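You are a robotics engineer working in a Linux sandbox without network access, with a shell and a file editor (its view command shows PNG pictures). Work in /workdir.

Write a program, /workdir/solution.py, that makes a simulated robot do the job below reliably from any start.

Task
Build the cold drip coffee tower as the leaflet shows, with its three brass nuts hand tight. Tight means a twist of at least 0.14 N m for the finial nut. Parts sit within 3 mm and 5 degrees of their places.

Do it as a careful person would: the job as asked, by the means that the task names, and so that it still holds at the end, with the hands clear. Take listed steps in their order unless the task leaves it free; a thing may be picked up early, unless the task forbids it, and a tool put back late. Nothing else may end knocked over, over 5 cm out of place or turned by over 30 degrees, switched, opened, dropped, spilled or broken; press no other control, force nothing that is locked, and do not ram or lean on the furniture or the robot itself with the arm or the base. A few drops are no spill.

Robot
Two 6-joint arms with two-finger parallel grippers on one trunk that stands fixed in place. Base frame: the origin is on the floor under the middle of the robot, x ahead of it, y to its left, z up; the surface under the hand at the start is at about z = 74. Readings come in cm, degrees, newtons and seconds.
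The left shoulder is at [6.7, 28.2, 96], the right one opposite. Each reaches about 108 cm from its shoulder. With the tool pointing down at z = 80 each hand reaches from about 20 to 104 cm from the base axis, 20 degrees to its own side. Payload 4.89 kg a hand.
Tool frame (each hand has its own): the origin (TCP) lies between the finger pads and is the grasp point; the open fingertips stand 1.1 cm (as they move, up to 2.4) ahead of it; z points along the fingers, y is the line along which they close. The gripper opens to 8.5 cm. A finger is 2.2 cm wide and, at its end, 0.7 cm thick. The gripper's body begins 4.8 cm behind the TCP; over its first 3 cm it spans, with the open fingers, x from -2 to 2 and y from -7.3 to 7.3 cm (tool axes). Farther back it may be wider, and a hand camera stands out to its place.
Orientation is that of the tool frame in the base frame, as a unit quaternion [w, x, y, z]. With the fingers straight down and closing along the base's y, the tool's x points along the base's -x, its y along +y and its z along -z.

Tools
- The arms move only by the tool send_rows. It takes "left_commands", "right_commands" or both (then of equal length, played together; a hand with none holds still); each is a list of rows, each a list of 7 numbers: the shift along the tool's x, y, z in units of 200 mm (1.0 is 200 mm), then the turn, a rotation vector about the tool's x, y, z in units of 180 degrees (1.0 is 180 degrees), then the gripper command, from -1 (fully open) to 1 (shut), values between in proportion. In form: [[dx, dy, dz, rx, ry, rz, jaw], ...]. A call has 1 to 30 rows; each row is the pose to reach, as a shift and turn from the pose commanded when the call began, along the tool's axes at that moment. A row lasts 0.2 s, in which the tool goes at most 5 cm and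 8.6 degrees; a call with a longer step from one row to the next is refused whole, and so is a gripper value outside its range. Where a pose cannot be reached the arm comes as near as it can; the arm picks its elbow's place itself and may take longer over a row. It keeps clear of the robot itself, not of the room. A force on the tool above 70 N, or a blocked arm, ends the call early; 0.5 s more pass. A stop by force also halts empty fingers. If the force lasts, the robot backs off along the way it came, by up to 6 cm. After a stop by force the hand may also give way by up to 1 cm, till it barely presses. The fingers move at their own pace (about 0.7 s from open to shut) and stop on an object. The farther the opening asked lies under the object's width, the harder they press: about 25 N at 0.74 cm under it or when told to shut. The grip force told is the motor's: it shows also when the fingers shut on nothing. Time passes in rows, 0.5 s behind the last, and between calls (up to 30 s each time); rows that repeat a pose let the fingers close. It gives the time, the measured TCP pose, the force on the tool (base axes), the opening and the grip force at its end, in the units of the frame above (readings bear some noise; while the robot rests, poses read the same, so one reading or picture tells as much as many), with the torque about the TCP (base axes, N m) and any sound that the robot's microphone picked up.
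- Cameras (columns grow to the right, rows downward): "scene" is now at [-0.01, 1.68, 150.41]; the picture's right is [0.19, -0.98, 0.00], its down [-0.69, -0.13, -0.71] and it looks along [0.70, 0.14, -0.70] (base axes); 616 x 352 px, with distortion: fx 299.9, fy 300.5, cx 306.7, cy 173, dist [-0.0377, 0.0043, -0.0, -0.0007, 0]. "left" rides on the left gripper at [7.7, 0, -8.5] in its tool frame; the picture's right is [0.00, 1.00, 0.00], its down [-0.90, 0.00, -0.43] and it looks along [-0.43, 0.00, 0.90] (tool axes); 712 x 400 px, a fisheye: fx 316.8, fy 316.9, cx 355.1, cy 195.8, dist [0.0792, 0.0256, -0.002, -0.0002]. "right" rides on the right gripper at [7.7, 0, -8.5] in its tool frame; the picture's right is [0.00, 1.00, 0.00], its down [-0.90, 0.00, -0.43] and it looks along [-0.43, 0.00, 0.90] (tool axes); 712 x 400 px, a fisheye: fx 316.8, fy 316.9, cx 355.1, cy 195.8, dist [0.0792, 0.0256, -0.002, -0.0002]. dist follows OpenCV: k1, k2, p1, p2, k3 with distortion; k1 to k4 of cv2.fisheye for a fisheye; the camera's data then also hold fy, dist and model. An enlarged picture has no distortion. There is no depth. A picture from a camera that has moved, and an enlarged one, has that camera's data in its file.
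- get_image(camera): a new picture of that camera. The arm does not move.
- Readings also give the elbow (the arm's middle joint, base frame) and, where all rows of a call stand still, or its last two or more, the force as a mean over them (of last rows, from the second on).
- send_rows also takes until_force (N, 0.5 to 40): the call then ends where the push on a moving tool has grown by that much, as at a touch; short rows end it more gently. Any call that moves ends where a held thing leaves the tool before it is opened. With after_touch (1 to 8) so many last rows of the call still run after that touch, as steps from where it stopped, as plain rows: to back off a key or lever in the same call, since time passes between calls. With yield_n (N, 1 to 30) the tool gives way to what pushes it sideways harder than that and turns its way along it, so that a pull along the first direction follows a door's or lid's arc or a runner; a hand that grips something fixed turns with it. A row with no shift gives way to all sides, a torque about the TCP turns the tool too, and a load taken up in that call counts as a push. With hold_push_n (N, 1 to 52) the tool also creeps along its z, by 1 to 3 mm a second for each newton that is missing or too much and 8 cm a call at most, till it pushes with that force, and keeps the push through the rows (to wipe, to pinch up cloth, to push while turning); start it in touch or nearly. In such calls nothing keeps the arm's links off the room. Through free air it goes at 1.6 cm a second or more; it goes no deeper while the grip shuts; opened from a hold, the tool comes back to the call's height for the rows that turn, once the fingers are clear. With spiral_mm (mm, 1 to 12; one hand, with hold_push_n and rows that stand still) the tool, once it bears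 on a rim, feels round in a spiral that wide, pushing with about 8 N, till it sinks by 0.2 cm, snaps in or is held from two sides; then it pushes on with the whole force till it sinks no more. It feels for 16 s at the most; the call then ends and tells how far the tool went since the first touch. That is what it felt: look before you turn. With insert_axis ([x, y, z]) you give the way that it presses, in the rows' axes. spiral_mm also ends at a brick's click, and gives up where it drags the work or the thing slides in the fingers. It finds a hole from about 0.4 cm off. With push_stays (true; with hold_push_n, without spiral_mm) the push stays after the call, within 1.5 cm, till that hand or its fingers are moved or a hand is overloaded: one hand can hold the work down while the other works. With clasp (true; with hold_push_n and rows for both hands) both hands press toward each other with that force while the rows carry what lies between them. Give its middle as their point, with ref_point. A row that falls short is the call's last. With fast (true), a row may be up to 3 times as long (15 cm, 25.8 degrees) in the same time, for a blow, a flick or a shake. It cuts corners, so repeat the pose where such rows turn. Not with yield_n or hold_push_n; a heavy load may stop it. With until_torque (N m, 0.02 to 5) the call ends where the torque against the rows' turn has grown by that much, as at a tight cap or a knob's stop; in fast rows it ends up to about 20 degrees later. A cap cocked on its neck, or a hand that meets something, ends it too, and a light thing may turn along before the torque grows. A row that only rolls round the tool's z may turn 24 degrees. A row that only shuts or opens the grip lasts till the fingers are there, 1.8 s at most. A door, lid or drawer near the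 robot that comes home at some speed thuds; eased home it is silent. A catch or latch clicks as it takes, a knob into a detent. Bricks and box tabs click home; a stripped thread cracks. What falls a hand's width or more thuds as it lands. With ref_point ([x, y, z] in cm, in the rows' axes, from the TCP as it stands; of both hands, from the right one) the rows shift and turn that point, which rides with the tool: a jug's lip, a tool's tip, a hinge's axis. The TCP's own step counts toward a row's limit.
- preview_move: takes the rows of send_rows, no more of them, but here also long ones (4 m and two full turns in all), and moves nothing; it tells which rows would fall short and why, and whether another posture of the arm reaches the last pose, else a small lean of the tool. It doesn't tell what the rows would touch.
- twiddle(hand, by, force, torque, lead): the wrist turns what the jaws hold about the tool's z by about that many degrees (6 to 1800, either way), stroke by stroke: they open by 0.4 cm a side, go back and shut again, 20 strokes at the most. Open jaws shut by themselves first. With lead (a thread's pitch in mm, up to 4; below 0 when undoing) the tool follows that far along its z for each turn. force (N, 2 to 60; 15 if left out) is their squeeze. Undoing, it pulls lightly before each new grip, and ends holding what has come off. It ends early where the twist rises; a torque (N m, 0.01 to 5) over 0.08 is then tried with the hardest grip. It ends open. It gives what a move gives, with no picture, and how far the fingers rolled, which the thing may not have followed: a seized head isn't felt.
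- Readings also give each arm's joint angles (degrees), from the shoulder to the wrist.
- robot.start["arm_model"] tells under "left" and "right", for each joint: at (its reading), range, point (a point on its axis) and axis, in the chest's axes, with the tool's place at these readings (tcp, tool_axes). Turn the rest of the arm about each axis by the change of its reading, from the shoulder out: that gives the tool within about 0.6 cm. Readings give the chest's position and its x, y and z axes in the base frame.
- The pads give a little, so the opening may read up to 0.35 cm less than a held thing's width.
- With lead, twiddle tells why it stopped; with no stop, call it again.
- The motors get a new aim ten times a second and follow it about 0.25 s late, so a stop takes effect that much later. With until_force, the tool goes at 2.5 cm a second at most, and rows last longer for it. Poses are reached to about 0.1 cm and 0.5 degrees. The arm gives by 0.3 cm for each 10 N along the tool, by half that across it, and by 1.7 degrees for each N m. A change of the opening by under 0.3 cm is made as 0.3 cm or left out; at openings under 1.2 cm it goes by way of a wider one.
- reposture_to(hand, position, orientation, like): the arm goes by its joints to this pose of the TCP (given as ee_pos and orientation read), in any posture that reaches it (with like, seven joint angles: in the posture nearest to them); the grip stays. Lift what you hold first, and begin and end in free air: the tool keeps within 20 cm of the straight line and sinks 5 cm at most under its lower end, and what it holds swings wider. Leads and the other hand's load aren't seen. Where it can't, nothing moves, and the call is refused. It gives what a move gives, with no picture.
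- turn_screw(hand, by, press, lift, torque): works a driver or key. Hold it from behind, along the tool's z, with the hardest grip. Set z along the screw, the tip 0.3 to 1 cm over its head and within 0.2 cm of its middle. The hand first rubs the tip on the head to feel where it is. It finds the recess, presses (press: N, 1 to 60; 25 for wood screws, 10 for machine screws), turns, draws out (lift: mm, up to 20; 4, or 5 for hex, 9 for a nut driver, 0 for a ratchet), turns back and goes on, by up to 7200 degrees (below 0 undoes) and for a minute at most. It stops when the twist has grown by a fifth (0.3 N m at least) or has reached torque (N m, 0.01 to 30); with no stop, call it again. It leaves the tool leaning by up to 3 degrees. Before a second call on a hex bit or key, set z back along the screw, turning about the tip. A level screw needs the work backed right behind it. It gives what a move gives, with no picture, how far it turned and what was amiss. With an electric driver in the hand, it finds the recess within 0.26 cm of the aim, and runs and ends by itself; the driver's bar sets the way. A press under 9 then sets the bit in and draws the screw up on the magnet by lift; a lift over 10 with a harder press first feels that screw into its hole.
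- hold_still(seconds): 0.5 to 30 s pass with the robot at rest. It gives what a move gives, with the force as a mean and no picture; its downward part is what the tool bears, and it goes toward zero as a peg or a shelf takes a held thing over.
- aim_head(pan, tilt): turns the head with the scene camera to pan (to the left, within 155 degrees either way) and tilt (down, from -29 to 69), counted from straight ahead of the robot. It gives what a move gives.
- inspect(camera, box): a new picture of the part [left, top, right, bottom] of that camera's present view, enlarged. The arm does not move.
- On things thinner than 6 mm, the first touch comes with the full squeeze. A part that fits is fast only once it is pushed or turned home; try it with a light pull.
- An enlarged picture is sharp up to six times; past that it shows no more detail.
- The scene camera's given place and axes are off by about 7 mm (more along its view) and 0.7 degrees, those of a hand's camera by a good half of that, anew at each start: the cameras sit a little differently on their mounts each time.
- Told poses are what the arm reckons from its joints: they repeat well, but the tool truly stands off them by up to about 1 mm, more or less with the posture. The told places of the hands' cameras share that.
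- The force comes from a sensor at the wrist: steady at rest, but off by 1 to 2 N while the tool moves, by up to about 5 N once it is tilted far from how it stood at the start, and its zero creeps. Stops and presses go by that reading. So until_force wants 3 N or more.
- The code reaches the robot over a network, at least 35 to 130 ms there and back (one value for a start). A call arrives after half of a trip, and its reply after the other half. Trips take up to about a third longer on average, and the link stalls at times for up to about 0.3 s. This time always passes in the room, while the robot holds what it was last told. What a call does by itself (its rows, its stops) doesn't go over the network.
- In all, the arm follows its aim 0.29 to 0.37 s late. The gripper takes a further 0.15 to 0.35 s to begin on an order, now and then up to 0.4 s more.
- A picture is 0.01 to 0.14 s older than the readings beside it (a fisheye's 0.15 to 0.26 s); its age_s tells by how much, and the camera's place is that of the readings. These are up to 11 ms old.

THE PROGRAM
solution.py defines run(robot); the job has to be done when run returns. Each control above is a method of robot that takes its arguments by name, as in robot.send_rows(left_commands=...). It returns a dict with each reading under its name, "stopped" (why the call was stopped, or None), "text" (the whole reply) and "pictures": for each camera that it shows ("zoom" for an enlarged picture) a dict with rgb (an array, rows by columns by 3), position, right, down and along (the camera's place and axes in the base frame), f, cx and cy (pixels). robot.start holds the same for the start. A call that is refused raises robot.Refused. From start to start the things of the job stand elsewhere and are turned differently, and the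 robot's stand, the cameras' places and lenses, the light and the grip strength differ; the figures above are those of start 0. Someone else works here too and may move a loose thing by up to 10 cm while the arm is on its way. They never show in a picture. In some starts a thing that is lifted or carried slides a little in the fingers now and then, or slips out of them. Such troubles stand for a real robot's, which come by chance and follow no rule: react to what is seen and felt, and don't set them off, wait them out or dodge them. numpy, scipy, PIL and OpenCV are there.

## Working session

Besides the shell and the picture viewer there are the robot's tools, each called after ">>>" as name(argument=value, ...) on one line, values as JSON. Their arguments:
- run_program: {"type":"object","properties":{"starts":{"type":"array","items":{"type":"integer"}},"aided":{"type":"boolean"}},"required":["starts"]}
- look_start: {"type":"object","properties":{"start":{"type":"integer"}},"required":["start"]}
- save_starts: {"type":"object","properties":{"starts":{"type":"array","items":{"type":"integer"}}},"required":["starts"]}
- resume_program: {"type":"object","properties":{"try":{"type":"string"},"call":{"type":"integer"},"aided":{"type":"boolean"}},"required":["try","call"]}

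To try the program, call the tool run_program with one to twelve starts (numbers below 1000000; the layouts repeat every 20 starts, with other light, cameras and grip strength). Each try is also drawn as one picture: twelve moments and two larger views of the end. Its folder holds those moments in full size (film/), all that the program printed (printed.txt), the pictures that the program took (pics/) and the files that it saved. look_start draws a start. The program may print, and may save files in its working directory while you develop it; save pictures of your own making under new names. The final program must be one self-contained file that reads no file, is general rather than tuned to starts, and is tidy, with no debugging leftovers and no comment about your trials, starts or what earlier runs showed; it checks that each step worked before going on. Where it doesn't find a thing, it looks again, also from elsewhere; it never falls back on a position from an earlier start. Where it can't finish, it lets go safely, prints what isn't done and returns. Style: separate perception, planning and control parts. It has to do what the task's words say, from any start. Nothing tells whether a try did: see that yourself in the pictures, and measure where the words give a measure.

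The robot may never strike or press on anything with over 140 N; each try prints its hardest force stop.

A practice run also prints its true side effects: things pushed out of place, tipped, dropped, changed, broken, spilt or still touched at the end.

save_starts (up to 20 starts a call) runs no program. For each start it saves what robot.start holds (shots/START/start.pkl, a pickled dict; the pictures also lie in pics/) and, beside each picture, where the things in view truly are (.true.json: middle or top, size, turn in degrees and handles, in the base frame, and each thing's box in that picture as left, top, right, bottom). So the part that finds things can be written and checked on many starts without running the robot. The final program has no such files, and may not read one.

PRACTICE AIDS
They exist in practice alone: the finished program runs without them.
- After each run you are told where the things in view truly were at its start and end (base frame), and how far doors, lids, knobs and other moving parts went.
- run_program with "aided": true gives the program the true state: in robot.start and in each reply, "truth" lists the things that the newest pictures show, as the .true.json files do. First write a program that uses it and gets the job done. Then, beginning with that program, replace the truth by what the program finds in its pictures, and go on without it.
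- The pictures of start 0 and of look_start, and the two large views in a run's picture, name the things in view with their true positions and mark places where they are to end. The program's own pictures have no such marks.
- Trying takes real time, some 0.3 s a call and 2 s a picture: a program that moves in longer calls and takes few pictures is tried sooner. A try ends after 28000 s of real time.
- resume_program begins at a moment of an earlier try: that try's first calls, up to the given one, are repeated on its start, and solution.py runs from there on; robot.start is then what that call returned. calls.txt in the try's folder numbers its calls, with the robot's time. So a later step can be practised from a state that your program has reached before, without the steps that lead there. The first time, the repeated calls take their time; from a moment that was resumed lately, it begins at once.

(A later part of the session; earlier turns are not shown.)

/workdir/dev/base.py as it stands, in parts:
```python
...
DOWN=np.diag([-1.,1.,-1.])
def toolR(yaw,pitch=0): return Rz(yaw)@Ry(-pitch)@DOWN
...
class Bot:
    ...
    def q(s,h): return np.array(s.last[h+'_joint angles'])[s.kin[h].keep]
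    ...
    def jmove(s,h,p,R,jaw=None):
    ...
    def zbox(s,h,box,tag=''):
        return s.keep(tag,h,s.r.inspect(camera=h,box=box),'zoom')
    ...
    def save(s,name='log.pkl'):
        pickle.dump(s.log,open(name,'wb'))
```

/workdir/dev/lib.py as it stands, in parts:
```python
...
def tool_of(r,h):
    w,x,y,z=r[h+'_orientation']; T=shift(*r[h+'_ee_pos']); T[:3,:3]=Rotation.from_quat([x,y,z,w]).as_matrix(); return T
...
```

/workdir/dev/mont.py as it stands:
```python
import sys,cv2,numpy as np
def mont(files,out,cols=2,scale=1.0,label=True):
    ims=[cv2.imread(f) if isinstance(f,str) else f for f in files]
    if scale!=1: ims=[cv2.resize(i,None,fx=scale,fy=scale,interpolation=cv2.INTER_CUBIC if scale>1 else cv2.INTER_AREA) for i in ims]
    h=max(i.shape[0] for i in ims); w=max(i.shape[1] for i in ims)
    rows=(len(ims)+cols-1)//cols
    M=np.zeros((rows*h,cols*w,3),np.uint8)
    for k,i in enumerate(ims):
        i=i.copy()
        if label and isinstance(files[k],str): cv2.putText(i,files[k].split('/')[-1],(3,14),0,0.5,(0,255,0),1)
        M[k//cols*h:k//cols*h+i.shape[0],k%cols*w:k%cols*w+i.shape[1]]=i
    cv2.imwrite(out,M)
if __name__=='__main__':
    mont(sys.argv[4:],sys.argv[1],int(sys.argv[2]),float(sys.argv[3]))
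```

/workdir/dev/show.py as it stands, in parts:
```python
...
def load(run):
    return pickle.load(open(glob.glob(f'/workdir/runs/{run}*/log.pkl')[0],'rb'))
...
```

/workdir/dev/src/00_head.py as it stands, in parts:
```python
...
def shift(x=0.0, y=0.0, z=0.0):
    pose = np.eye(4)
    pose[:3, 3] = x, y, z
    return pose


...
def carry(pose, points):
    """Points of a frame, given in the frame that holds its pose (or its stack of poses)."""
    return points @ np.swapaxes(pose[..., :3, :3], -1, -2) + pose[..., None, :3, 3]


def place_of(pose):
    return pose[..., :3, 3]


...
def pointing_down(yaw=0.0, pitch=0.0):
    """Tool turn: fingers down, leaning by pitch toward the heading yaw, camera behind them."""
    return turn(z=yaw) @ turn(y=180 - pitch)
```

```bash
cd /workdir; cat dev/src/20_camera.py dev/lib.py; cat dev/base.py
```

```text
# ======================================================================================
# Perception
# ======================================================================================

def hidden(points, eye, triangles):
    """Which of the points lie behind a triangle, seen from the eye."""
    corners = np.swapaxes(triangles - eye, 1, 2)
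    corners = corners[np.abs(np.linalg.det(corners)) > 1e-5]
    if not len(corners) or not len(points):
        return np.zeros(len(points), bool)
    solve = np.linalg.inv(corners).astype(np.float32)
    rays = (points - eye).astype(np.float32)
    a, b, c = (rays @ solve[:, k].T for k in range(3))
    reach = np.linalg.norm(rays, axis=1, keepdims=True)
    return ((a >= 0) & (b >= 0) & (c >= 0) & (a + b + c > reach / (reach - 0.07))).any(1)


def seen_edges(shape, eye, screens=()):
    """The edge rows that show from the eye: outlines and sharp edges that nothing covers."""
    edges = shape.edges
    view = eye - edges[:, :3]
    first, second = (edges[:, 6:9] * view).sum(1) > 0, (edges[:, 9:12] * view).sum(1) > 0
    edges = edges[(first != second) | (first & (edges[:, 12] > 0))]
    return edges[~hidden(edges[:, :3], eye, np.concatenate([shape.triangles, *screens]))]


class View:
    """An enlarged picture from a hand camera, with the tool's pose when it was taken."""

    def __init__(self, picture, tool, opening, mount=np.eye(4)):
        self.rgb = np.asarray(picture["rgb"])
        self.size = self.rgb.shape[1::-1]
        self.focal, self.centre = picture["f"], np.array([picture["cx"], picture["cy"]], float)
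        self.told = shift(*picture["position"])
        self.told[:3, :3] = np.column_stack([picture[axis] for axis in ("right", "down", "along")])
        self.tool, self.opening = tool, opening
        self.smooth = cv2.GaussianBlur(self.rgb.astype(np.float32), (0, 0), 1.1)
        self.remount(mount)

    def remount(self, mount):
        """Allows for the camera sitting off its told place by this pose, in the tool's frame."""
        self.pose = self.tool @ mount @ inverse(self.tool) @ self.told
        self.eye = place_of(self.pose)

    def pixels(self, points):
        local = (points - self.eye) @ self.pose[:3, :3]
        return local[..., :2] / np.maximum(local[..., 2:], 1e-3) * self.focal + self.centre

    def holds(self, pixels, margin=3):
        return ((pixels >= margin) & (pixels < np.array(self.size) - margin)).all(-1)

    def normals(self, points, directions):
        along = unit(self.pixels(points + 0.01 * directions) - self.pixels(points))
        return np.c_[-along[:, 1], along[:, 0]]

    def nearest_edges(self, pixels, normals, window):
        """For each pixel, the way along its normal to the likeliest edge, or NaN if none shows."""
        offsets = np.arange(-window - 2, window + 3)
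        along = np.c_[normals[:, 1], -normals[:, 0]]
        lines = []
        for side in (-2.0, 0.0, 2.0):
            grid = (pixels + side * along)[:, None] + offsets[:, None] * normals[:, None]
            lines.append(cv2.remap(self.smooth, grid.astype(np.float32), None, cv2.INTER_LINEAR,
                                   borderMode=cv2.BORDER_REPLICATE))
        profile = sum(lines) / 3
        slope = np.linalg.norm(profile[:, 2:] - profile[:, :-2], axis=2) / 2
        sideways = np.linalg.norm(lines[2] - lines[0], axis=2)[:, 2:-2] / 4
        before, here, after = slope[:, :-2], slope[:, 1:-1], slope[:, 2:]
        peaks = (here >= before) & (here > after) & (here > 1.2) & (here > 1.8 * sideways)
        merit = peaks * here / (here + 4) * np.exp(-0.5 * (offsets[2:-2] / (0.6 * window)) ** 2)
        rows, best = np.arange(len(pixels)), merit.argmax(1)
        a, b, c = before[rows, best], here[rows, best], after[rows, best]
        found = offsets[2:-2][best] + 0.5 * (a - c) / np.minimum(a - 2 * b + c, -1e-6)
        return np.where(merit[rows, best] > 0, found, np.nan)


def adjust(scene, spreads, windows):
    """Finds the values for which the edges of shapes lie on the edges in pictures.

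    scene(values) lists (view, shape, pose, screens); spreads tell how far each value is
    expected from zero; windows are the search widths of the rounds, in cm. Returns the values
    and the share of the visible edge points that found their edge.
    """
    spreads = np.array(spreads, float)
    values, share = np.zeros(len(spreads)), 0.0
    for window in windows:
        matches, shown = [], 0
        for view, shape, pose, screens in scene(values):
            back = inverse(pose)
            edges = seen_edges(shape, carry(back, view.eye[None])[0], [carry(back, s) for s in screens])
            edges = edges[view.holds(view.pixels(carry(pose, edges[:, :3])))]
            points = carry(pose, edges[:, :3])
            pixels, normals = view.pixels(points), view.normals(points, edges[:, 3:6] @ pose[:3, :3].T)
            offsets = np.zeros(0)
            if len(edges):
                scale = view.focal / np.linalg.norm(points - view.eye, axis=1).mean()
                offsets = view.nearest_edges(pixels, normals, max(2, round(window * scale)))
            good = ~np.isnan(offsets)
            matches.append((edges[good, :3], normals[good], (pixels * normals).sum(1)[good] + offsets[good]))
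            shown += len(edges)

        def misses(trial):
            return np.concatenate([(view.pixels(carry(pose, points)) * normals).sum(1) - aims
                                   for (view, _, pose, _), (points, normals, aims) in zip(scene(trial), matches)])

        miss = misses(values)
        if len(miss) < 8:
            return values, 0.0
        slopes = np.column_stack([(misses(values + 1e-3 * row) - miss) / 1e-3 for row in np.eye(len(values))])
        change = np.zeros(len(values))
        for _ in range(6):
            rest = miss + slopes @ change
            width = max(0.7, 1.2 * np.median(np.abs(rest)))
            weights = 0.1 / (width ** 2 + rest ** 2)
            normal = slopes.T @ (slopes * weights[:, None]) + np.diag(spreads ** -2)
            change = -np.linalg.solve(normal, slopes.T @ (weights * miss) + values / spreads ** 2)
        values = values + change
        share = (np.abs(miss + slopes @ change) < 1.8).sum() / max(shown, 40)
    return values, share
import glob,pickle,sys,time,json
sys.path.insert(0,'/workdir/dev')
from mont import mont
for f in sorted(glob.glob('/workdir/dev/src/*.py')): exec(compile(open(f).read(),f,'exec'))
np.set_printoptions(suppress=True,precision=3,linewidth=200)
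def load(run): return pickle.load(open(glob.glob(f'/workdir/runs/{run}*/log.pkl')[0],'rb'))
def tool_of(r,h):
    w,x,y,z=r[h+'_orientation']; T=shift(*r[h+'_ee_pos']); T[:3,:3]=Rotation.from_quat([x,y,z,w]).as_matrix(); return T
def view_of(p,mount=np.eye(4)):
    v=View(p,tool_of(p['pose'],p['hand']),p['pose'][p['hand']+'_width'],mount); v.hand=p['hand']; v.raw=p; return v
def overlay(v,shape,pose,screens=(),im=None,col=(0,255,0),gain=True,r=3):
    if im is None:
        im=v.rgb[:,:,::-1].copy()
        if gain: im=(255*(im/np.percentile(im,99)).clip(0,1)**0.7).astype(np.uint8)
    e=seen_edges(shape.at(pose),v.eye,screens)
    for a,b in v.pixels(e[:,:3]):
        if abs(a)<5000 and abs(b)<5000: cv2.circle(im,(int(round(a*4)),int(round(b*4))),r,col,-1,cv2.LINE_AA,2)
    return im
import math, pickle, time
import numpy as np, cv2
from scipy.spatial.transform import Rotation as Rot

def q2R(q):
    return Rot.from_quat([q[1],q[2],q[3],q[0]]).as_matrix()
def Rz(a): 
    c,s=math.cos(math.radians(a)),math.sin(math.radians(a)); return np.array([[c,-s,0],[s,c,0],[0,0,1.]])
def Ry(a):
    c,s=math.cos(math.radians(a)),math.sin(math.radians(a)); return np.array([[c,0,s],[0,1.,0],[-s,0,c]])
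def Rx(a):
    c,s=math.cos(math.radians(a)),math.sin(math.radians(a)); return np.array([[1.,0,0],[0,c,-s],[0,s,c]])
DOWN=np.diag([-1.,1.,-1.])
def toolR(yaw,pitch=0): return Rz(yaw)@Ry(-pitch)@DOWN
def wrap(a): return (a+180)%360-180
def unit(v): return v/np.linalg.norm(v)

class Kin:
    """q = heading, upper arm lean, elbow, wrist pitch, wrist swing, roll (own convention)"""
    def __init__(s,start,hand):
        m=start['arm_model'][hand]; c=np.array(start['chest position'])
        keep=[i for i,r in enumerate(m['range']) if r[1]>r[0]]
        s.keep=keep
        s.P=np.array(m['point'])[keep]+c; s.A=np.array([unit(np.array(m['axis'][i])) for i in keep]); s.at=np.array(m['at'])[keep]
        s.rng=np.array(m['range'])[keep]; s.tcp=np.array(m['tcp'])+c; s.R=np.array(m['tool_axes']).T
    def fk(s,q):
        R=np.eye(3); t=np.zeros(3); pts=[]; ax=[]
        for P,A,d in zip(s.P,s.A,np.radians(q-s.at)):
            pts.append(R@P+t); ax.append(R@A)
            Ri=Rot.from_rotvec(A*d).as_matrix(); t=t+R@(P-Ri@P); R=R@Ri
        return R@s.tcp+t,R@s.R,np.array(pts),np.array(ax)
    def ik(s,p,R,q0):
        q=np.array(q0,float)
        for it in range(80):
            pp,RR,pts,ax=s.fk(q)
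            e=np.r_[p-pp,20*Rot.from_matrix(R@RR.T).as_rotvec()]
            if np.linalg.norm(e)<0.01: return q
            J=np.vstack([np.cross(ax,pp-pts).T,20*ax.T])
            dq=np.degrees(np.linalg.solve(J.T@J+1.0*np.eye(6),J.T@e))
            dq*=min(1,20/np.abs(dq).max())
            q=q+dq; q[5]=wrap(q[5]); q[:5]=np.clip(q[:5],s.rng[:5,0],s.rng[:5,1])
        return None

def cam_axes(pic): return np.array([pic['right'],pic['down'],pic['along']],float).T
def project(pic,X):
    c=(np.asarray(X,float)-pic['position'])@cam_axes(pic)
    x,y=c[...,0]/c[...,2],c[...,1]/c[...,2]
    m=pic.get('model')
    if m=='fisheye':
        r=np.hypot(x,y)+1e-12; t=np.arctan2(np.hypot(c[...,0],c[...,1]),c[...,2]); k=pic['dist']
        td=t*(1+k[0]*t**2+k[1]*t**4+k[2]*t**6+k[3]*t**8); rr=np.hypot(c[...,0],c[...,1])+1e-12; x,y=c[...,0]*td/rr,c[...,1]*td/rr
    elif m=='radial':
        k1,k2,p1,p2,k3=pic['dist']; r2=x*x+y*y; g=1+k1*r2+k2*r2**2+k3*r2**3
        x,y=x*g+2*p1*x*y+p2*(r2+2*x*x),y*g+p1*(r2+2*y*y)+2*p2*x*y
    return np.stack([pic['f']*x+pic['cx'],pic.get('fy',pic['f'])*y+pic['cy']],-1)

class Bot:
    def __init__(s,robot):
        s.r=robot; s.last=robot.start
        s.jaw={'left':-1,'right':-1}
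        s.kin={h:Kin(robot.start,h) for h in s.jaw}
        s.log=[]
        s.mount={}
        for h in s.jaw:
            pic=dict(robot.start['pictures'][h]); p,R=s.pose(h)
            s.mount[h]=(R.T@(pic['position']-p),R.T@cam_axes(pic),pic)
    def pose(s,h):
        return np.array(s.last[h+'_ee_pos']),q2R(s.last[h+'_orientation'])
    def q(s,h): return np.array(s.last[h+'_joint angles'])[s.kin[h].keep]
    def rows(s,h,poses,**kw):
        while poses:
            p0,R0=s.pose(h)
            rows=[[*(R0.T@(p-p0)/20),*(Rot.from_matrix(R0.T@R).as_rotvec(degrees=True)/180),s.jaw[h]] for p,R in poses[:20]]
            poses=poses[20:]
            s.last=s.r.send_rows(**{h+'_commands':[[float(x) for x in r] for r in rows]},**kw)
            if s.last['stopped']: print('STOP',s.last['stopped']); break
        return s.last
    def move(s,h,p,R=None,jaw=None,step=4.0,hold=1,**kw):
        if jaw is not None: s.jaw[h]=jaw
        p=np.array(p,float); p0,R0=s.pose(h)
        if R is None: R=R0
        rv=Rot.from_matrix(R0.T@R).as_rotvec(degrees=True)
        n=int(max(1,math.ceil(np.linalg.norm(p-p0)/step),math.ceil(np.linalg.norm(rv)/7.5)))
        poses=[(p0+(p-p0)*k/n,R0@Rot.from_rotvec(rv*k/n,degrees=True).as_matrix()) for k in range(1,n+1)]
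        return s.rows(h,poses+[poses[-1]]*hold,**kw)
    def jmove(s,h,p,R,jaw=None):
        if jaw is not None: s.jaw[h]=jaw
        k=s.kin[h]; q0=s.q(h); p=np.array(p,float)
        q1=k.ik(p,R,q0)
        if q1 is None or abs(q1[5])>174: print('no ik',h,p,q1); return None
        n=4
        while True:
            P=[k.fk(q0+(q1-q0)*i/n)[:2] for i in range(n+1)]
            if max(np.linalg.norm(a[0]-b[0]) for a,b in zip(P,P[1:]))<4.2 and max(Rot.from_matrix(a[1].T@b[1]).magnitude() for a,b in zip(P,P[1:]))<math.radians(7.5): break
            n+=2
        s.rows(h,P[1:]+[(p,R)])
        return s.move(h,p,R)
    def grip(s,h,w):
        s.jaw[h]=float(np.clip(1-2*w/8.5,-1,1))
        s.last=s.r.send_rows(**{h+'_commands':[[0,0,0,0,0,0,s.jaw[h]]]}); return s.last
    def cam(s,h):
        p,R=s.pose(h); t,A,pic=s.mount[h]; d=dict(pic); M=R@A
        d.update(position=p+R@t,right=M[:,0],down=M[:,1],along=M[:,2]); return d
    def keep(s,tag,h,r,key):
        pic=dict(r['pictures'][key]); pic.update(tag=tag,hand=h,pose={k:v for k,v in s.last.items() if k not in('pictures','text','arm_model','truth')},truth=r.get('truth')); s.log.append(pic); return pic
    def shot(s,h,tag=''):
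        return s.keep(tag,h,s.r.get_image(camera=h),h)
    def zoom(s,h,c,rad,tag=''):
        c=np.array(c,float); cam=s.cam(h)
        d=np.array([[i,j,k] for i in(-1,0,1) for j in(-1,0,1) for k in(-1,0,1) if i or j or k],float); d/=np.linalg.norm(d,axis=1)[:,None]
        uv=project(cam,c+rad*d); lo=uv.min(0); hi=uv.max(0)
        box=[int(max(0,lo[0])),int(max(0,lo[1])),int(min(711,hi[0])),int(min(399,hi[1]))]
        try: return s.keep(tag,h,s.r.inspect(camera=h,box=box),'zoom')
        except s.r.Refused as e: print('refused',box,e)
    def zbox(s,h,box,tag=''):
        return s.keep(tag,h,s.r.inspect(camera=h,box=box),'zoom')
    def aim(s,h,c,dist,yaw,pitch,off=20):
        """pose whose camera sees c at dist, off degrees from tool z toward the fingers"""
        R=toolR(yaw,pitch); ray=R@np.array([-math.sin(math.radians(off)),0,math.cos(math.radians(off))])
        return np.array(c)-dist*ray-R@np.array([7.7,0,-8.5]),R
    def save(s,name='log.pkl'):
        pickle.dump(s.log,open(name,'wb'))
```

```bash
cd /workdir; cat dev/e1.py dev/mont.py dev/show.py; ls shots/0 shots/0/pics; python3 -c "
import json;print(json.dumps(json.load(open('shots/0/pics/000_scene.true.json')))[:1500])"; python3 - <<'E'
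import pickle
s=pickle.load(open('/workdir/shots/0/start.pkl','rb'))
print(s.keys()); print(s['arm_model']['left']); print(s['arm_model']['right'])
for k,p in s['pictures'].items(): print(k,{a:b for a,b in p.items() if a!='rgb'})
E
```

```text
def run(robot):
    b=Bot(robot)
    T={t['name']:t for t in robot.start['truth']}
    f=T['tower foot']; c=np.array(f['centre']); yaw=f['yaw']
    b.jmove('right',[45,-50,110],DOWN)
    loc=np.array([-5.41,-4.125,0])
    peg=c+Rz(yaw)@loc; peg[2]=78.6
    h='left'; R=toolR(yaw+90)
    b.jmove(h,peg+[0,0,10],R); b.grip(h,2.4); b.move(h,peg,R,step=1.5,until_force=10); r=b.grip(h,0)
    u=np.array([-0.5,-0.15,0]); a=0; rho=9.0
    for leg in range(5):
        poses=[]
        for k in range(4):
            rr=Rz(yaw+a)@loc
            a+=math.degrees((rr[0]*u[1]-rr[1]*u[0])/(rho**2+rr@rr)); peg=peg+u; poses.append((peg,Rz(a)@R))
        r=b.rows(h,poses); t=[t for t in robot.get_image(camera='scene')['truth'] if t['name']=='tower foot']
        print(round(yaw+a,1),(peg-Rz(yaw+a)@loc).round(1),t and (t[0]['centre'],t[0]['yaw']),r[h+'_contact_force'],r[h+'_ft_torque'],r[h+'_width'])
    b.grip(h,2.4); b.move(h,peg+[0,0,12])
import sys,cv2,numpy as np
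def mont(files,out,cols=2,scale=1.0,label=True):
    ims=[cv2.imread(f) if isinstance(f,str) else f for f in files]
    if scale!=1: ims=[cv2.resize(i,None,fx=scale,fy=scale,interpolation=cv2.INTER_CUBIC if scale>1 else cv2.INTER_AREA) for i in ims]
    h=max(i.shape[0] for i in ims); w=max(i.shape[1] for i in ims)
    rows=(len(ims)+cols-1)//cols
    M=np.zeros((rows*h,cols*w,3),np.uint8)
    for k,i in enumerate(ims):
        i=i.copy()
        if label and isinstance(files[k],str): cv2.putText(i,files[k].split('/')[-1],(3,14),0,0.5,(0,255,0),1)
        M[k//cols*h:k//cols*h+i.shape[0],k%cols*w:k%cols*w+i.shape[1]]=i
    cv2.imwrite(out,M)
if __name__=='__main__':
    mont(sys.argv[4:],sys.argv[1],int(sys.argv[2]),float(sys.argv[3]))
import sys,pickle,cv2,glob; sys.path.insert(0,'/workdir/dev')
from mont import mont
def load(run):
    return pickle.load(open(glob.glob(f'/workdir/runs/{run}*/log.pkl')[0],'rb'))
if __name__=='__main__':
    L=load(sys.argv[1]); cols=int(sys.argv[2]); sc=float(sys.argv[3])
    idx=[int(x) for x in sys.argv[4:]] or range(len(L))
    ims=[]
    for i in idx:
        im=L[i]['rgb'][:,:,::-1].copy(); cv2.putText(im,f"{i} {L[i]['tag']}",(3,20),0,0.7,(0,255,0),2); ims.append(im)
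    mont(ims,'/tmp/a.png',cols,sc)
shots/0:
pics
start.pkl

shots/0/pics:
000_left.json
000_left.png
000_left.true.json
000_right.json
000_right.png
000_right.true.json
000_scene.json
000_scene.png
000_scene.true.json
{"time_s": 0.0, "things": [{"name": "tower foot", "centre": [82.9, 18.0, 75.7], "size": [16.0, 14.6, 3.5], "yaw": -90.0, "tilt": 0, "foot_top_z": [74.0, 77.5], "box": [277, 140, 326, 174]}, {"name": "long column", "centre": [78.9, -16.2, 82.2], "size": [2.0, 2.0, 14.5], "yaw": -84.0, "tilt": 0, "foot_top_z": [75.0, 89.5], "box": [392, 144, 406, 179]}, {"name": "studded column", "centre": [72.9, -16.8, 81.2], "size": [2.0, 2.0, 12.4], "yaw": -84.0, "tilt": 0, "foot_top_z": [75.0, 87.4], "box": [393, 162, 408, 192]}, {"name": "long column", "centre": [79.5, -21.3, 82.2], "size": [2.0, 2.0, 14.5], "yaw": -84.0, "tilt": 0, "foot_top_z": [75.0, 89.5], "box": [406, 145, 422, 180]}, {"name": "studded column", "centre": [73.5, -22.0, 81.2], "size": [2.0, 2.0, 12.4], "yaw": -84.0, "tilt": 0, "foot_top_z": [75.0, 87.4], "box": [409, 163, 424, 193]}, {"name": "long column", "centre": [80.0, -26.5, 82.2], "size": [2.0, 2.0, 14.5], "yaw": -84.0, "tilt": 0, "foot_top_z": [75.0, 89.5], "box": [421, 146, 437, 181]}, {"name": "studded column", "centre": [74.1, -27.2, 81.2], "size": [2.0, 2.0, 12.4], "yaw": -84.0, "tilt": 0, "foot_top_z": [75.0, 87.4], "box": [425, 164, 441, 194]}, {"name": "tower shelf", "centre": [76.3, 39.6, 76.0], "size": [14.4, 13.0, 1.2], "yaw": -36.0, "tilt": 0, "foot_top_z": [75.4, 76.6], "box": [214, 144, 267, 179]}, {"name": "tower shelf", "centre": [103.2, 22.3, 74.6], "size": [14.4, 13.0, 1.2], "yaw": 10.0, "tilt": 0, "foot_top_z": [74.0, 75.2], "box": [284, 114, 3
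dict_keys(['stopped', 'text', 'time_s', 'left_ee_pos', 'left_orientation', 'left_contact_force', 'left_ft_torque', 'left_width', 'left_grasp_force', 'left_joint angles', 'left_elbow', 'right_ee_pos', 'right_orientation', 'right_contact_force', 'right_ft_torque', 'right_width', 'right_grasp_force', 'right_joint angles', 'right_elbow', 'chest position', 'chest axes', 'head pan, tilt', 'pictures', 'arm_model'])
{'at': [-3.08, -0.39, 0.0, 107.34, 106.96, 90.01, -2.92], 'range': [[-170.0, 170.0], [-95.0, 112.0], [0.0, 0.0], [2.0, 164.0], [-66.0, 273.0], [-170.0, 170.0], [-175.0, 175.0]], 'point': [[6.0, 42.0, 0.0], [6.74, 28.22, 0.0], [6.74, 28.22, 0.0], [5.75, 41.29, 42.5], [43.19, 43.3, 31.07], [43.87, 30.62, 31.07], [53.86, 31.16, 21.07]], 'axis': [[0.0, 0.0, -1.0], [-0.0538, 0.9986, 0.0], [0.0, 0.0, 0.0], [-0.0538, 0.9986, 0.0], [0.0538, -0.9986, 0.0], [0.9986, 0.0538, 0.0003], [-0.0003, -0.0001, 1.0]], 'slides': [False, False, False, False, False, False, False], 'tcp': [53.87, 31.16, 6.87], 'tool_axes': [[-1.0, -0.0029, -0.0003], [-0.0029, 1.0, 0.0001], [0.0003, 0.0001, -1.0]]}
{'at': [4.55, 11.08, 0.0, 99.98, 111.03, 89.95, 4.55], 'range': [[-170.0, 170.0], [-95.0, 112.0], [0.0, 0.0], [2.0, 164.0], [-66.0, 273.0], [-170.0, 170.0], [-175.0, 175.0]], 'point': [[6.0, -42.0, 0.0], [4.91, -28.24, 0.0], [4.91, -28.24, 0.0], [14.09, -40.65, 41.71], [50.55, -37.75, 27.62], [49.55, -25.09, 27.62], [59.51, -24.29, 17.62]], 'axis': [[0.0, 0.0, 1.0], [-0.0793, 0.9968, 0.0], [0.0, 0.0, 0.0], [-0.0793, 0.9968, 0.0], [0.0793, -0.9968, 0.0], [-0.9968, -0.0793, 0.0006], [-0.0006, 0.0008, -1.0]], 'slides': [False, False, False, False, False, False, False], 'tcp': [59.5, -24.28, 3.41], 'tool_axes': [[-1.0, 0.0, 0.0006], [0.0, 1.0, 0.0008], [-0.0006, 0.0008, -1.0]]}
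scene {'position': array([-1.0000e-02,  1.6800e+00,  1.5041e+02]), 'right': array([ 0.192 , -0.9814,  0.    ]), 'down': array([-0.6875, -0.1345, -0.7136]), 'along': array([ 0.7004,  0.137 , -0.7005]), 'f': 299.9, 'cx': 306.7, 'cy': 173.0, 'fy': 300.5, 'dist': array([-0.0377,  0.0043, -0.    , -0.0007,  0.    ]), 'model': 'radial', 'age_s': 0.109}
right {'position': array([ 51.75, -24.35, 107.9 ]), 'right': array([-9.e-04,  1.e+00, -2.e-04]), 'down': array([9.035e-01, 9.000e-04, 4.286e-01]), 'along': array([ 4.286e-01,  2.000e-04, -9.035e-01]), 'f': 316.8, 'cx': 355.1, 'cy': 195.8, 'fy': 316.9, 'dist': array([ 0.0792,  0.0256, -0.002 , -0.0002]), 'model': 'fisheye', 'age_s': 0.191}
left {'position': array([ 46.17,  31.17, 111.33]), 'right': array([-3.6e-03,  1.0e+00, -9.0e-04]), 'down': array([0.903 , 0.0036, 0.4297]), 'along': array([ 4.297e-01,  8.000e-04, -9.030e-01]), 'f': 316.8, 'cx': 355.1, 'cy': 195.8, 'fy': 316.9, 'dist': array([ 0.0792,  0.0256, -0.002 , -0.0002]), 'model': 'fisheye', 'age_s': 0.194}
```

View /workdir/start0/pics/000_scene.png

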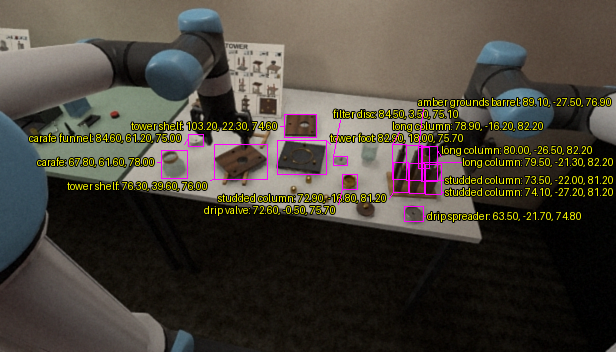

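```bash
cd /workdir; cat > dev/src/40_arm.py <<'E'


# ======================================================================================
# Planning
# ======================================================================================

def turns(axis, degrees):
    """A stack of poses that turn about one axis (0, 1 or 2)."""
    angles = np.radians(degrees)
    poses = np.zeros(np.shape(angles) + (4, 4)) + np.eye(4)
    i, j = (axis + 1) % 3, (axis + 2) % 3
    poses[..., i, i] = poses[..., j, j] = np.cos(angles)
    poses[..., j, i], poses[..., i, j] = np.sin(angles), -np.sin(angles)
    return poses


class Arm:
    """One arm with its elbow up. Its angles are heading, lean, elbow, wrist pitch, swing and roll."""

    UPPER, FORE, OFFSET, WRIST, HAND = 42.5, 39.2, 13.33, 10.0, 24.2
    LOW = np.array([-75, -40, 10, -100, -65, -170])
    HIGH = np.array([75, 105, 150, 60, 65, 170])

    def __init__(self, start, hand):
        self.inward = -1 if hand == "left" else 1
        shoulder = np.array(start["arm_model"][hand]["point"][0]) @ np.array(start["chest axes"])
        self.base = shift(*(shoulder + start["chest position"]))

    def angles(self, tools):
        """The angles for tool poses; NaN where a pose is out of reach."""
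        wrist = place_of(tools) - self.HAND * tools[..., :3, 2] - place_of(self.base)
        with np.errstate(invalid="ignore"):
            out = np.sqrt(wrist[..., 0] ** 2 + wrist[..., 1] ** 2 - self.OFFSET ** 2)
            heading = np.arctan2(wrist[..., 1], wrist[..., 0]) - np.arctan2(self.inward * self.OFFSET, out)
            local = turns(2, -np.degrees(heading)) @ tools
            pitch = np.arctan2(-local[..., 0, 2], -local[..., 2, 2])
            swing = np.arcsin(np.clip(local[..., 1, 2], -1, 1))
            roll = np.arctan2(-local[..., 1, 0], local[..., 1, 1])
            x, z = out - self.WRIST * np.cos(pitch), wrist[..., 2] + self.WRIST * np.sin(pitch)
            elbow = np.arccos((x * x + z * z - self.UPPER ** 2 - self.FORE ** 2) / (2 * self.UPPER * self.FORE))
            lean = np.arctan2(x, z) - np.arctan2(self.FORE * np.sin(elbow), self.UPPER + self.FORE * np.cos(elbow))
        return np.degrees(np.stack([heading, lean, elbow, pitch, swing, roll], -1))

    def allows(self, angles):
        return ((angles >= self.LOW) & (angles <= self.HIGH)).all(-1)

    def joints(self, angles):
        """The places of the elbow and of the wrist's three joints."""
        heading, lean, elbow, pitch = np.moveaxis(np.radians(angles[..., :4]), -1, 0)
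        zero = np.zeros_like(heading)
        first = self.UPPER * np.stack([np.sin(lean), zero, np.cos(lean)], -1)
        second = first + self.FORE * np.stack([np.sin(lean + elbow), zero, np.cos(lean + elbow)], -1)
        third = second + [0, self.inward * self.OFFSET, 0]
        fourth = third + self.WRIST * np.stack([np.cos(pitch), zero, -np.sin(pitch)], -1)
        return carry(self.base @ turns(2, angles[..., 0]), np.stack([first, second, third, fourth], -2))

    def tools(self, angles):
        poses = (turns(2, angles[..., 0]) @ turns(1, angles[..., 3]) @ turns(0, angles[..., 4])
                 @ turns(2, angles[..., 5]) @ pointing_down())
        poses[..., :3, 3] = self.joints(angles)[..., 3, :] + self.HAND * poses[..., :3, 2]
        return poses
E
cat > /tmp/t.py <<'E'
exec(open('/workdir/dev/lib.py').read())
for s in range(0,20,4):
    st=pickle.load(open(f'/workdir/shots/{s}/start.pkl','rb')); print(st['chest position'],st['chest axes'][0])
st=pickle.load(open('/workdir/shots/1/start.pkl','rb'))
L=load('007')
for p in L[::5]:
    h=p['hand']; A=Arm(st,h); T=tool_of(p['pose'],h); q=A.angles(T)
    j=np.array(p['pose'][h+'_joint angles'])
    print(h,q.round(1),np.array([j[0],j[1],j[3],j[1]+j[3]-j[4],j[5]-90,j[6]]),np.abs(A.tools(q)-T).max().round(5),A.joints(q)[0].round(1),p['pose'][h+'_elbow'])
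E
python3 /tmp/t.py
```

```text
[-0.01, 0.01, 96.02] [1.0, -0.0004, 0.0]
[-0.02, -0.01, 95.99] [1.0, -0.0004, 0.0]
[0.0, -0.0, 96.0] [1.0, -0.0004, 0.0]
[0.0, -0.01, 96.02] [1.0, -0.0004, 0.0]
[0.0, -0.02, 96.0] [1.0, -0.0004, 0.0]
left [ 15.7  60.6  31.3  -0.1  -0.  -15.7] [-15.8  60.7  31.   -0.1   0.  -15.8] 0.0 [ 41.7  52.  116.9] [41.9, 51.4, 116.8]
left [ 13.9  43.9  67.   -0.3   0.1 -14.1] [-14.   44.   66.9  -0.2   0.  -14.2] 0.0 [ 34.7  49.1 126.6] [34.8, 48.41, 126.6]
left [ 7.5 65.6 24.8  0.1  0.1 -7.8] [-7.5 65.8 24.5  0.1  0.1 -7.8] 0.0 [ 44.4  47.  113.5] [44.49, 46.39, 113.41]
left [-16.2  39.3  75.    0.4   0.   15.9] [16.1 39.3 75.   0.3  0.  15.9] 0.0 [ 31.9  34.5 128.9] [31.71, 33.91, 128.89]
left [-8.7 36.7 79.1  0.   0.1  8.8] [ 8.6 36.8 79.1  0.1  0.1  8.7] 0.0 [ 31.2  38.2 130.1] [30.99, 37.5, 130.11]
right [-31.2 -15.7 109.6   0.3   0.2  30.9] [-31.3 -15.7 109.6   0.3  -0.2 -31. ] 0.0 [ -3.8 -36.1 136.9] [-3.5, -35.4, 136.9]
right [-8.  26.3 78.1 -0.  -0.1  8.1] [-8.1 26.3 78.  -0.1  0.1 -8.2] 0.0 [ 24.7 -44.6 134.1] [24.82, -44.0, 134.09]
right [ 14.4  36.4  60.8  -0.    0.1 -14.2] [14.4 36.4 60.8 -0.  -0.1 14.1] 0.0 [ 30.4 -35.7 130.2] [30.18, -35.11, 130.21]
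right [ 7.7 24.  80.9 -0.3 -0.  -7.7] [ 7.7 24.  80.8 -0.3  0.   7.7] 0.0 [ 23.1 -39.7 134.8] [22.99, -39.01, 134.81]
right [ 8.5 20.  93.6  0.4 -0.1 -8.4] [ 8.4 19.9 93.7  0.3  0.   8.3] 0.0 [ 20.4 -39.9 136. ] [20.19, -39.21, 136.0]
right [-0.6 51.  33.   0.2 -0.2  0.7] [-0.7 50.9 33.2  0.2  0.2 -0.8] 0.0 [ 39.  -42.4 122.8] [38.99, -41.7, 122.8]
right [ 12.5  38.2  86.6 -34.9   4.3   6.1] [ 12.5  38.2  86.6 -34.8  -4.4  -6.1] 0.0 [ 31.7 -36.3 129.4] [31.51, -35.61, 129.41]
```

```bash
cd /workdir; cat > /tmp/t.py <<'E'
exec(open('/workdir/dev/lib.py').read())
st=pickle.load(open('/workdir/shots/1/start.pkl','rb'))
for cx,cz in((80,116),(78,116),(80,114),(76,118)):
  print(cx,cz)
  for h,y,yaw in [('left',56,-90),('left',44,90),('left',22,90),('right',0,-90),('right',-22,-90),('right',-34,90)]:
    A=Arm(st,h); T=shift(cx,y,cz)@pointing_down(yaw,-17)@shift(-7.7,0,8.5)
    print(h,y,place_of(T).round(1),A.angles(T).round(1))
import json
P=[]
for s in range(20):
    P+=[t['centre'] for t in json.load(open(f'/workdir/shots/{s}/pics/000_scene.true.json'))['things']]
P=np.array(P); print(P.min(0),P.max(0),len(P))
E
python3 /tmp/t.py
```

```text
80 116
left 56 [ 80.   51.1 105.6] [  12.    33.9   60.7   -3.6   16.6 -102.5]
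left 44 [ 80.   48.9 105.6] [ 20.9  35.9  54.9   6.2 -15.9  68.2]
left 22 [ 80.   26.9 105.6] [  4.1  34.5  58.6   1.3 -17.   85.7]
right 0 [ 80.   -4.9 105.6] [  12.5   44.2   43.5   -3.8   16.6 -103.1]
right -22 [ 80.  -26.9 105.6] [ -4.1  34.5  58.5   1.3  17.  -85.7]
right -34 [ 80.  -29.1 105.6] [  5.1  38.2  52.4   1.6 -16.9  84.7]
78 116
left 56 [ 78.   51.1 105.6] [  12.3   30.9   65.5   -3.7   16.6 -102.9]
left 44 [ 78.   48.9 105.6] [ 21.5  32.7  60.    6.4 -15.8  67.7]
left 22 [ 78.   26.9 105.6] [  4.2  31.4  63.5   1.3 -17.   85.6]
right 0 [ 78.   -4.9 105.6] [  12.8   40.7   49.6   -3.9   16.6 -103.4]
right -22 [ 78.  -26.9 105.6] [ -4.2  31.4  63.4   1.3  17.  -85.6]
right -34 [ 78.  -29.1 105.6] [  5.2  35.   57.7   1.6 -16.9  84.5]
80 114
left 56 [ 80.   51.1 103.6] [  12.    34.3   63.1   -3.6   16.6 -102.5]
left 44 [ 80.   48.9 103.6] [ 20.9  36.1  57.6   6.2 -15.9  68.2]
left 22 [ 80.   26.9 103.6] [  4.1  34.7  61.1   1.3 -17.   85.7]
right 0 [ 80.   -4.9 103.6] [  12.5   44.1   46.5   -3.8   16.6 -103.1]
right -22 [ 80.  -26.9 103.6] [ -4.1  34.8  61.    1.3  17.  -85.7]
right -34 [ 80.  -29.1 103.6] [  5.1  38.3  55.1   1.6 -16.9  84.7]
76 118
left 56 [ 76.   51.1 107.6] [  12.7   27.6   67.6   -3.8   16.6 -103.2]
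left 44 [ 76.   48.9 107.6] [ 22.1  29.6  62.    6.5 -15.7  67. ]
left 22 [ 76.   26.9 107.6] [  4.4  28.1  65.5   1.3 -16.9  85.4]
right 0 [ 76.   -4.9 107.6] [  13.2   37.4   52.1   -4.    16.5 -103.7]
right -22 [ 76.  -26.9 107.6] [ -4.3  28.2  65.5   1.3  16.9 -85.5]
right -34 [ 76.  -29.1 107.6] [  5.4  31.8  59.8   1.6 -16.9  84.4]
[ 60.9 -49.5  74.6] [110.8  69.3  82.2] 320
```

```bash
cd /workdir; cat > dev/e1.py <<'E'
def run(robot):
    b=Bot(robot)
    b.jmove('right',[45,-50,110],DOWN)
    for h,y,yaw in [('left',58,-90),('left',44,90),('left',22,90),('right',0,-90),('right',-22,-90),('right',-36,90)]:
        if (h,y)==('right',0): b.jmove('left',[45,50,110],DOWN)
        R=toolR(yaw,-17); p=np.array([82,y,116])+R@np.array([-7.7,0,8.5])
        b.jmove(h,p,R)
        b.zbox(h,[155,0,555,400],'sq')
        if y==22: b.zbox(h,[105,0,605,400],'wide'); b.zbox(h,[105,0,605,240],'flat')
    b.save()
E
cat dev/base.py dev/e1.py > solution.py
```

```text
(no output)
```

>>> run_program(starts=[0])

```text
start 0: the program ran to its end; ended at 42 s after 26 calls; force stops 0; side effects: none; picture: runs/011_start0/film.png
truly, at the start (base frame, cm): tower foot middle [82.9, 18.0, 75.7], turned -90.0 degrees; long column middle [78.9, -16.2, 82.2], turned -84.0 degrees; studded column middle [72.9, -16.8, 81.2], turned -84.0 degrees; long column middle [79.5, -21.3, 82.2], turned -84.0 degrees; studded column middle [73.5, -22.0, 81.2], turned -84.0 degrees; long column middle [80.0, -26.5, 82.2], turned -84.0 degrees; studded column middle [74.1, -27.2, 81.2], turned -84.0 degrees; tower shelf middle [76.3, 39.6, 76.0], turned -36.0 degrees; tower shelf middle [103.2, 22.3, 74.6], turned 10.0 degrees; carafe middle [67.8, 61.6, 78.0],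 turned -3.0 degrees; carafe funnel middle [84.6, 61.2, 75.0], turned 121.0 degrees; filter holder middle [97.9, 51.0, 75.5], turned -128.0 degrees; filter disc middle [84.5, 3.5, 75.1], turned -53.0 degrees; amber grounds barrel middle [89.1, -27.5, 76.9], turned 75.0 degrees; drip spreader middle [63.5, -21.7, 74.8], turned -142.0 degrees; drip valve middle [72.6, -0.5, 75.7], turned 97.0 degrees
truly, at the end (base frame, cm): tower foot middle [82.9, 18.0, 75.7], turned -90.0 degrees; long column middle [78.9, -16.2, 82.2], turned -84.0 degrees; studded column middle [72.9, -16.8, 81.2], turned -84.0 degrees; long column middle [79.5, -21.3, 82.2], turned -84.0 degrees; studded column middle [73.5, -22.0, 81.2], turned -84.0 degrees; long column middle [80.0, -26.5, 82.2], turned -84.0 degrees; studded column middle [74.1, -27.2, 81.2], turned -84.0 degrees; tower shelf middle [76.3, 39.6, 76.0], turned -36.0 degrees; tower shelf middle [103.2, 22.3, 74.6], turned 10.0 degrees; carafe middle [67.8, 61.6, 78.0], turned -3.0 degrees; carafe funnel middle [84.6, 61.2, 75.0], turned 121.0 degrees; filter holder middle [97.9, 51.0, 75.5], turned -128.0 degrees; filter disc middle [84.5, 3.5, 75.1], turned -53.0 degrees; amber grounds barrel middle [89.1, -27.5, 76.9], turned 75.0 degrees; drip spreader middle [63.5, -21.7, 74.8], turned -142.0 degrees; drip valve middle [72.6, -0.5, 75.7], turned 97.0 degrees
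```

```bash
cd /workdir; python3 dev/show.py 011 3 0.7; python3 - <<'E'
exec(open('/workdir/dev/lib.py').read())
for p in load('011'): print(p['rgb'].shape,p['f'],p['cx'],p['cy'])
E
```

```text
(712, 712, 3) 452.2 356.1 346.7
(712, 712, 3) 452.2 356.1 346.7
(712, 712, 3) 452.2 356.1 346.7
(712, 712, 3) 338.1 356.0 348.5
(712, 712, 3) 341.6 356.1 467.0
(712, 712, 3) 452.2 356.1 346.7
(712, 712, 3) 452.2 356.1 346.7
(712, 712, 3) 452.2 356.1 346.7
```

View /tmp/a.png

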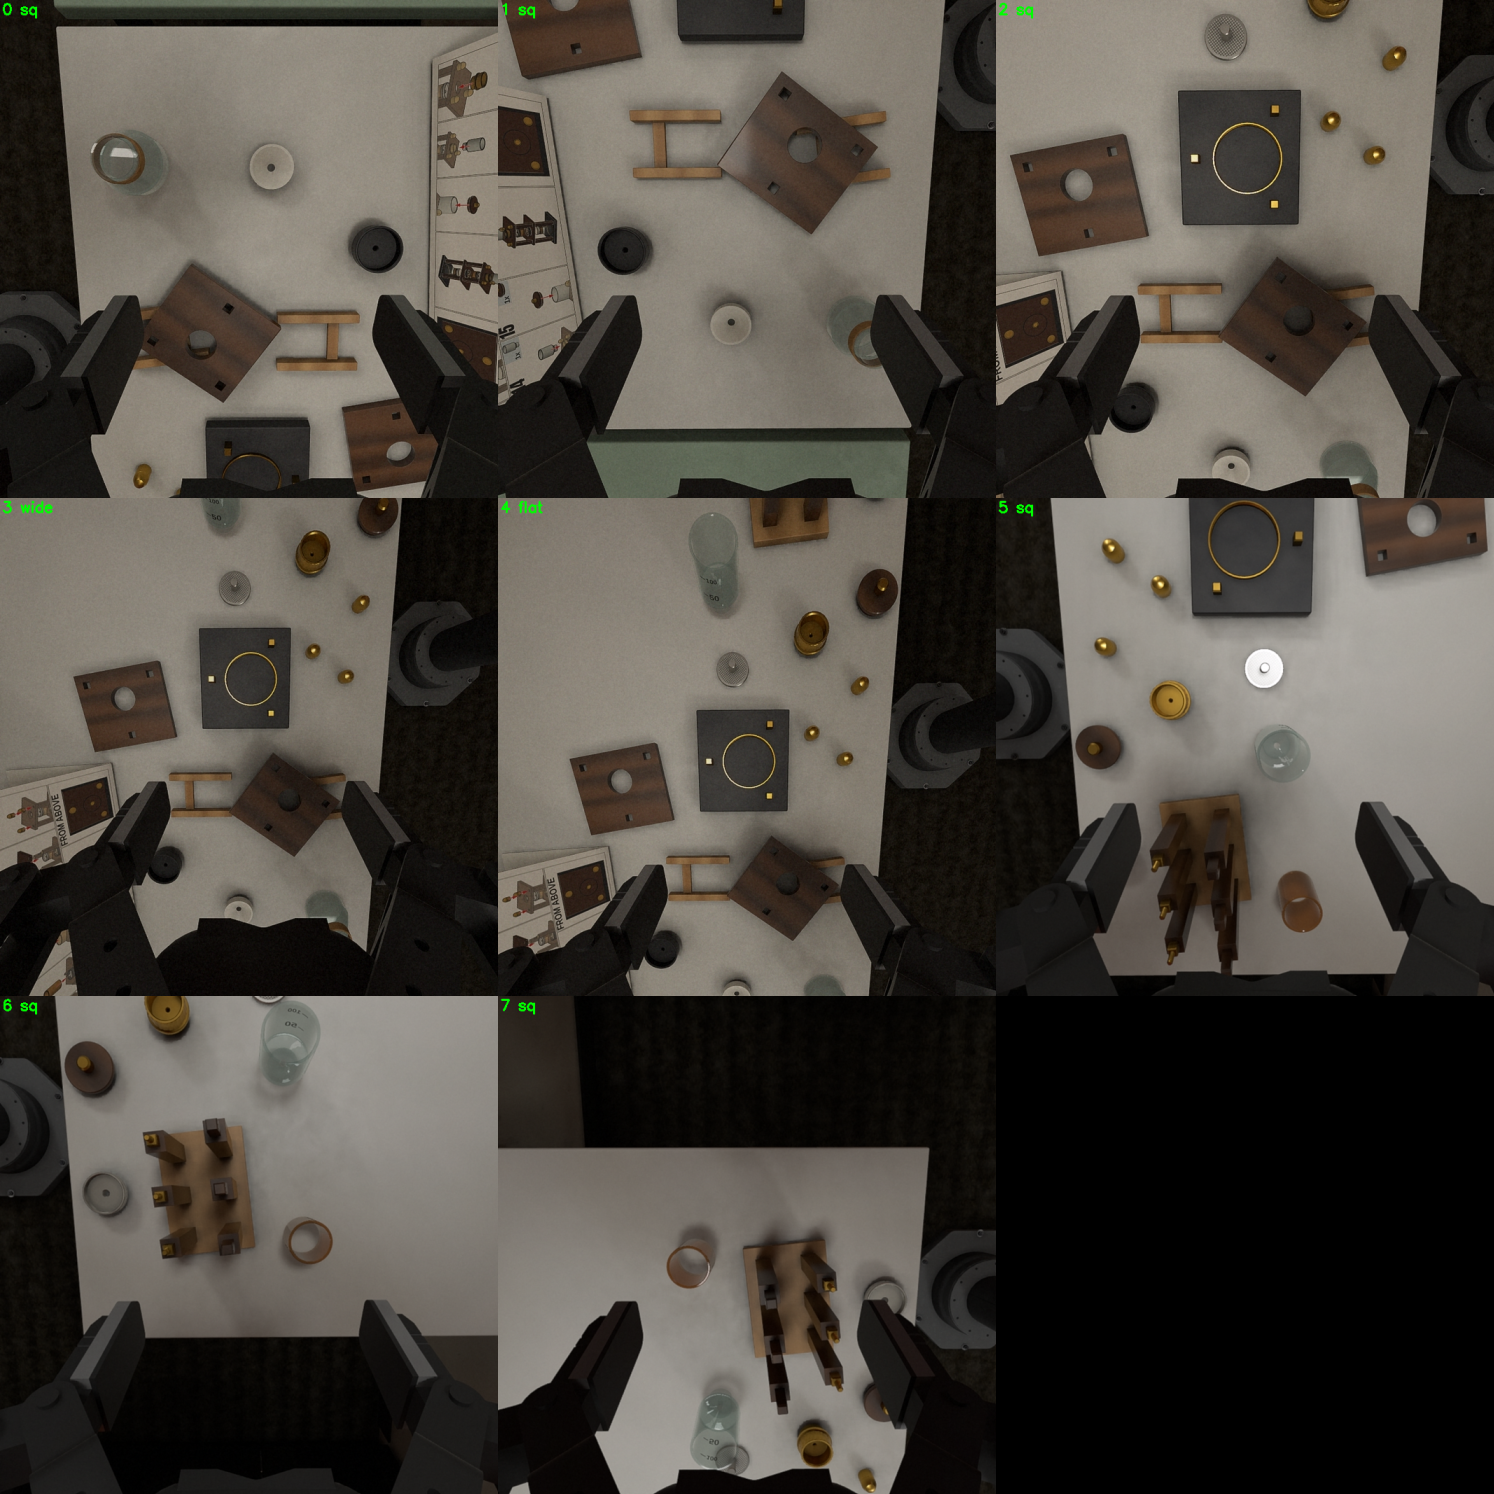

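```bash
cd /workdir; cat > /tmp/t.py <<'E'
exec(open('/workdir/dev/lib.py').read())
st=pickle.load(open('/workdir/shots/1/start.pkl','rb'))
for cx,cz in((84,116),(83,116)):
  print(cx,cz)
  for h,y,yaw in [('left',58,-90),('left',42,90),('left',22,90),('right',0,-90),('right',-20,-90),('right',-38,90)]:
    A=Arm(st,h); T=shift(cx,y,cz)@pointing_down(yaw,-12)@shift(-7.7,0,8.5)
    print(h,y,place_of(T).round(1),A.angles(T).round(1))
E
python3 /tmp/t.py; cat > dev/e1.py <<'E'
def run(robot):
    b=Bot(robot)
    b.jmove('right',[45,-50,110],DOWN)
    for h,y,yaw in [('left',58,-90),('left',42,90),('left',22,90),('right',0,-90),('right',-20,-90),('right',-38,90)]:
        if (h,y)==('right',0): b.jmove('left',[45,50,110],DOWN)
        R=toolR(yaw,-12); p=np.array([83,y,116])+R@np.array([-7.7,0,8.5])
        b.jmove(h,p,R)
        b.zbox(h,[155,0,555,240],'sq')
    b.save()
E
cat dev/base.py dev/e1.py > solution.py
```

```text
84 116
left 58 [ 84.   52.2 106.1] [  13.7   40.9   47.5   -2.9   11.7 -103.9]
left 42 [ 84.   47.8 106.1] [ 17.6  42.1  43.7   3.7 -11.4  72. ]
left 22 [ 84.   27.8 106.1] [  3.1  41.6  45.4   0.6 -12.   86.9]
right 0 [ 84.   -5.8 106.1] [  12.7   54.9   22.1   -2.7   11.7 -103. ]
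right -20 [ 84.  -25.8 106.1] [ -1.6  42.2  44.5   0.3  12.  -88.4]
right -38 [ 84.  -32.2 106.1] [  1.1  43.3  42.5   0.2 -12.   88.9]
83 116
left 58 [ 83.   52.2 106.1] [  13.8   39.1   50.6   -2.9   11.6 -104.1]
left 42 [ 83.   47.8 106.1] [ 17.9  40.2  47.    3.7 -11.4  71.8]
left 22 [ 83.   27.8 106.1] [  3.1  39.7  48.5   0.7 -12.   86.8]
right 0 [ 83.   -5.8 106.1] [  12.8   51.9   27.7   -2.7   11.7 -103.1]
right -20 [ 83.  -25.8 106.1] [ -1.6  40.3  47.7   0.3  12.  -88.4]
right -38 [ 83.  -32.2 106.1] [  1.1  41.4  45.8   0.2 -12.   88.9]
```

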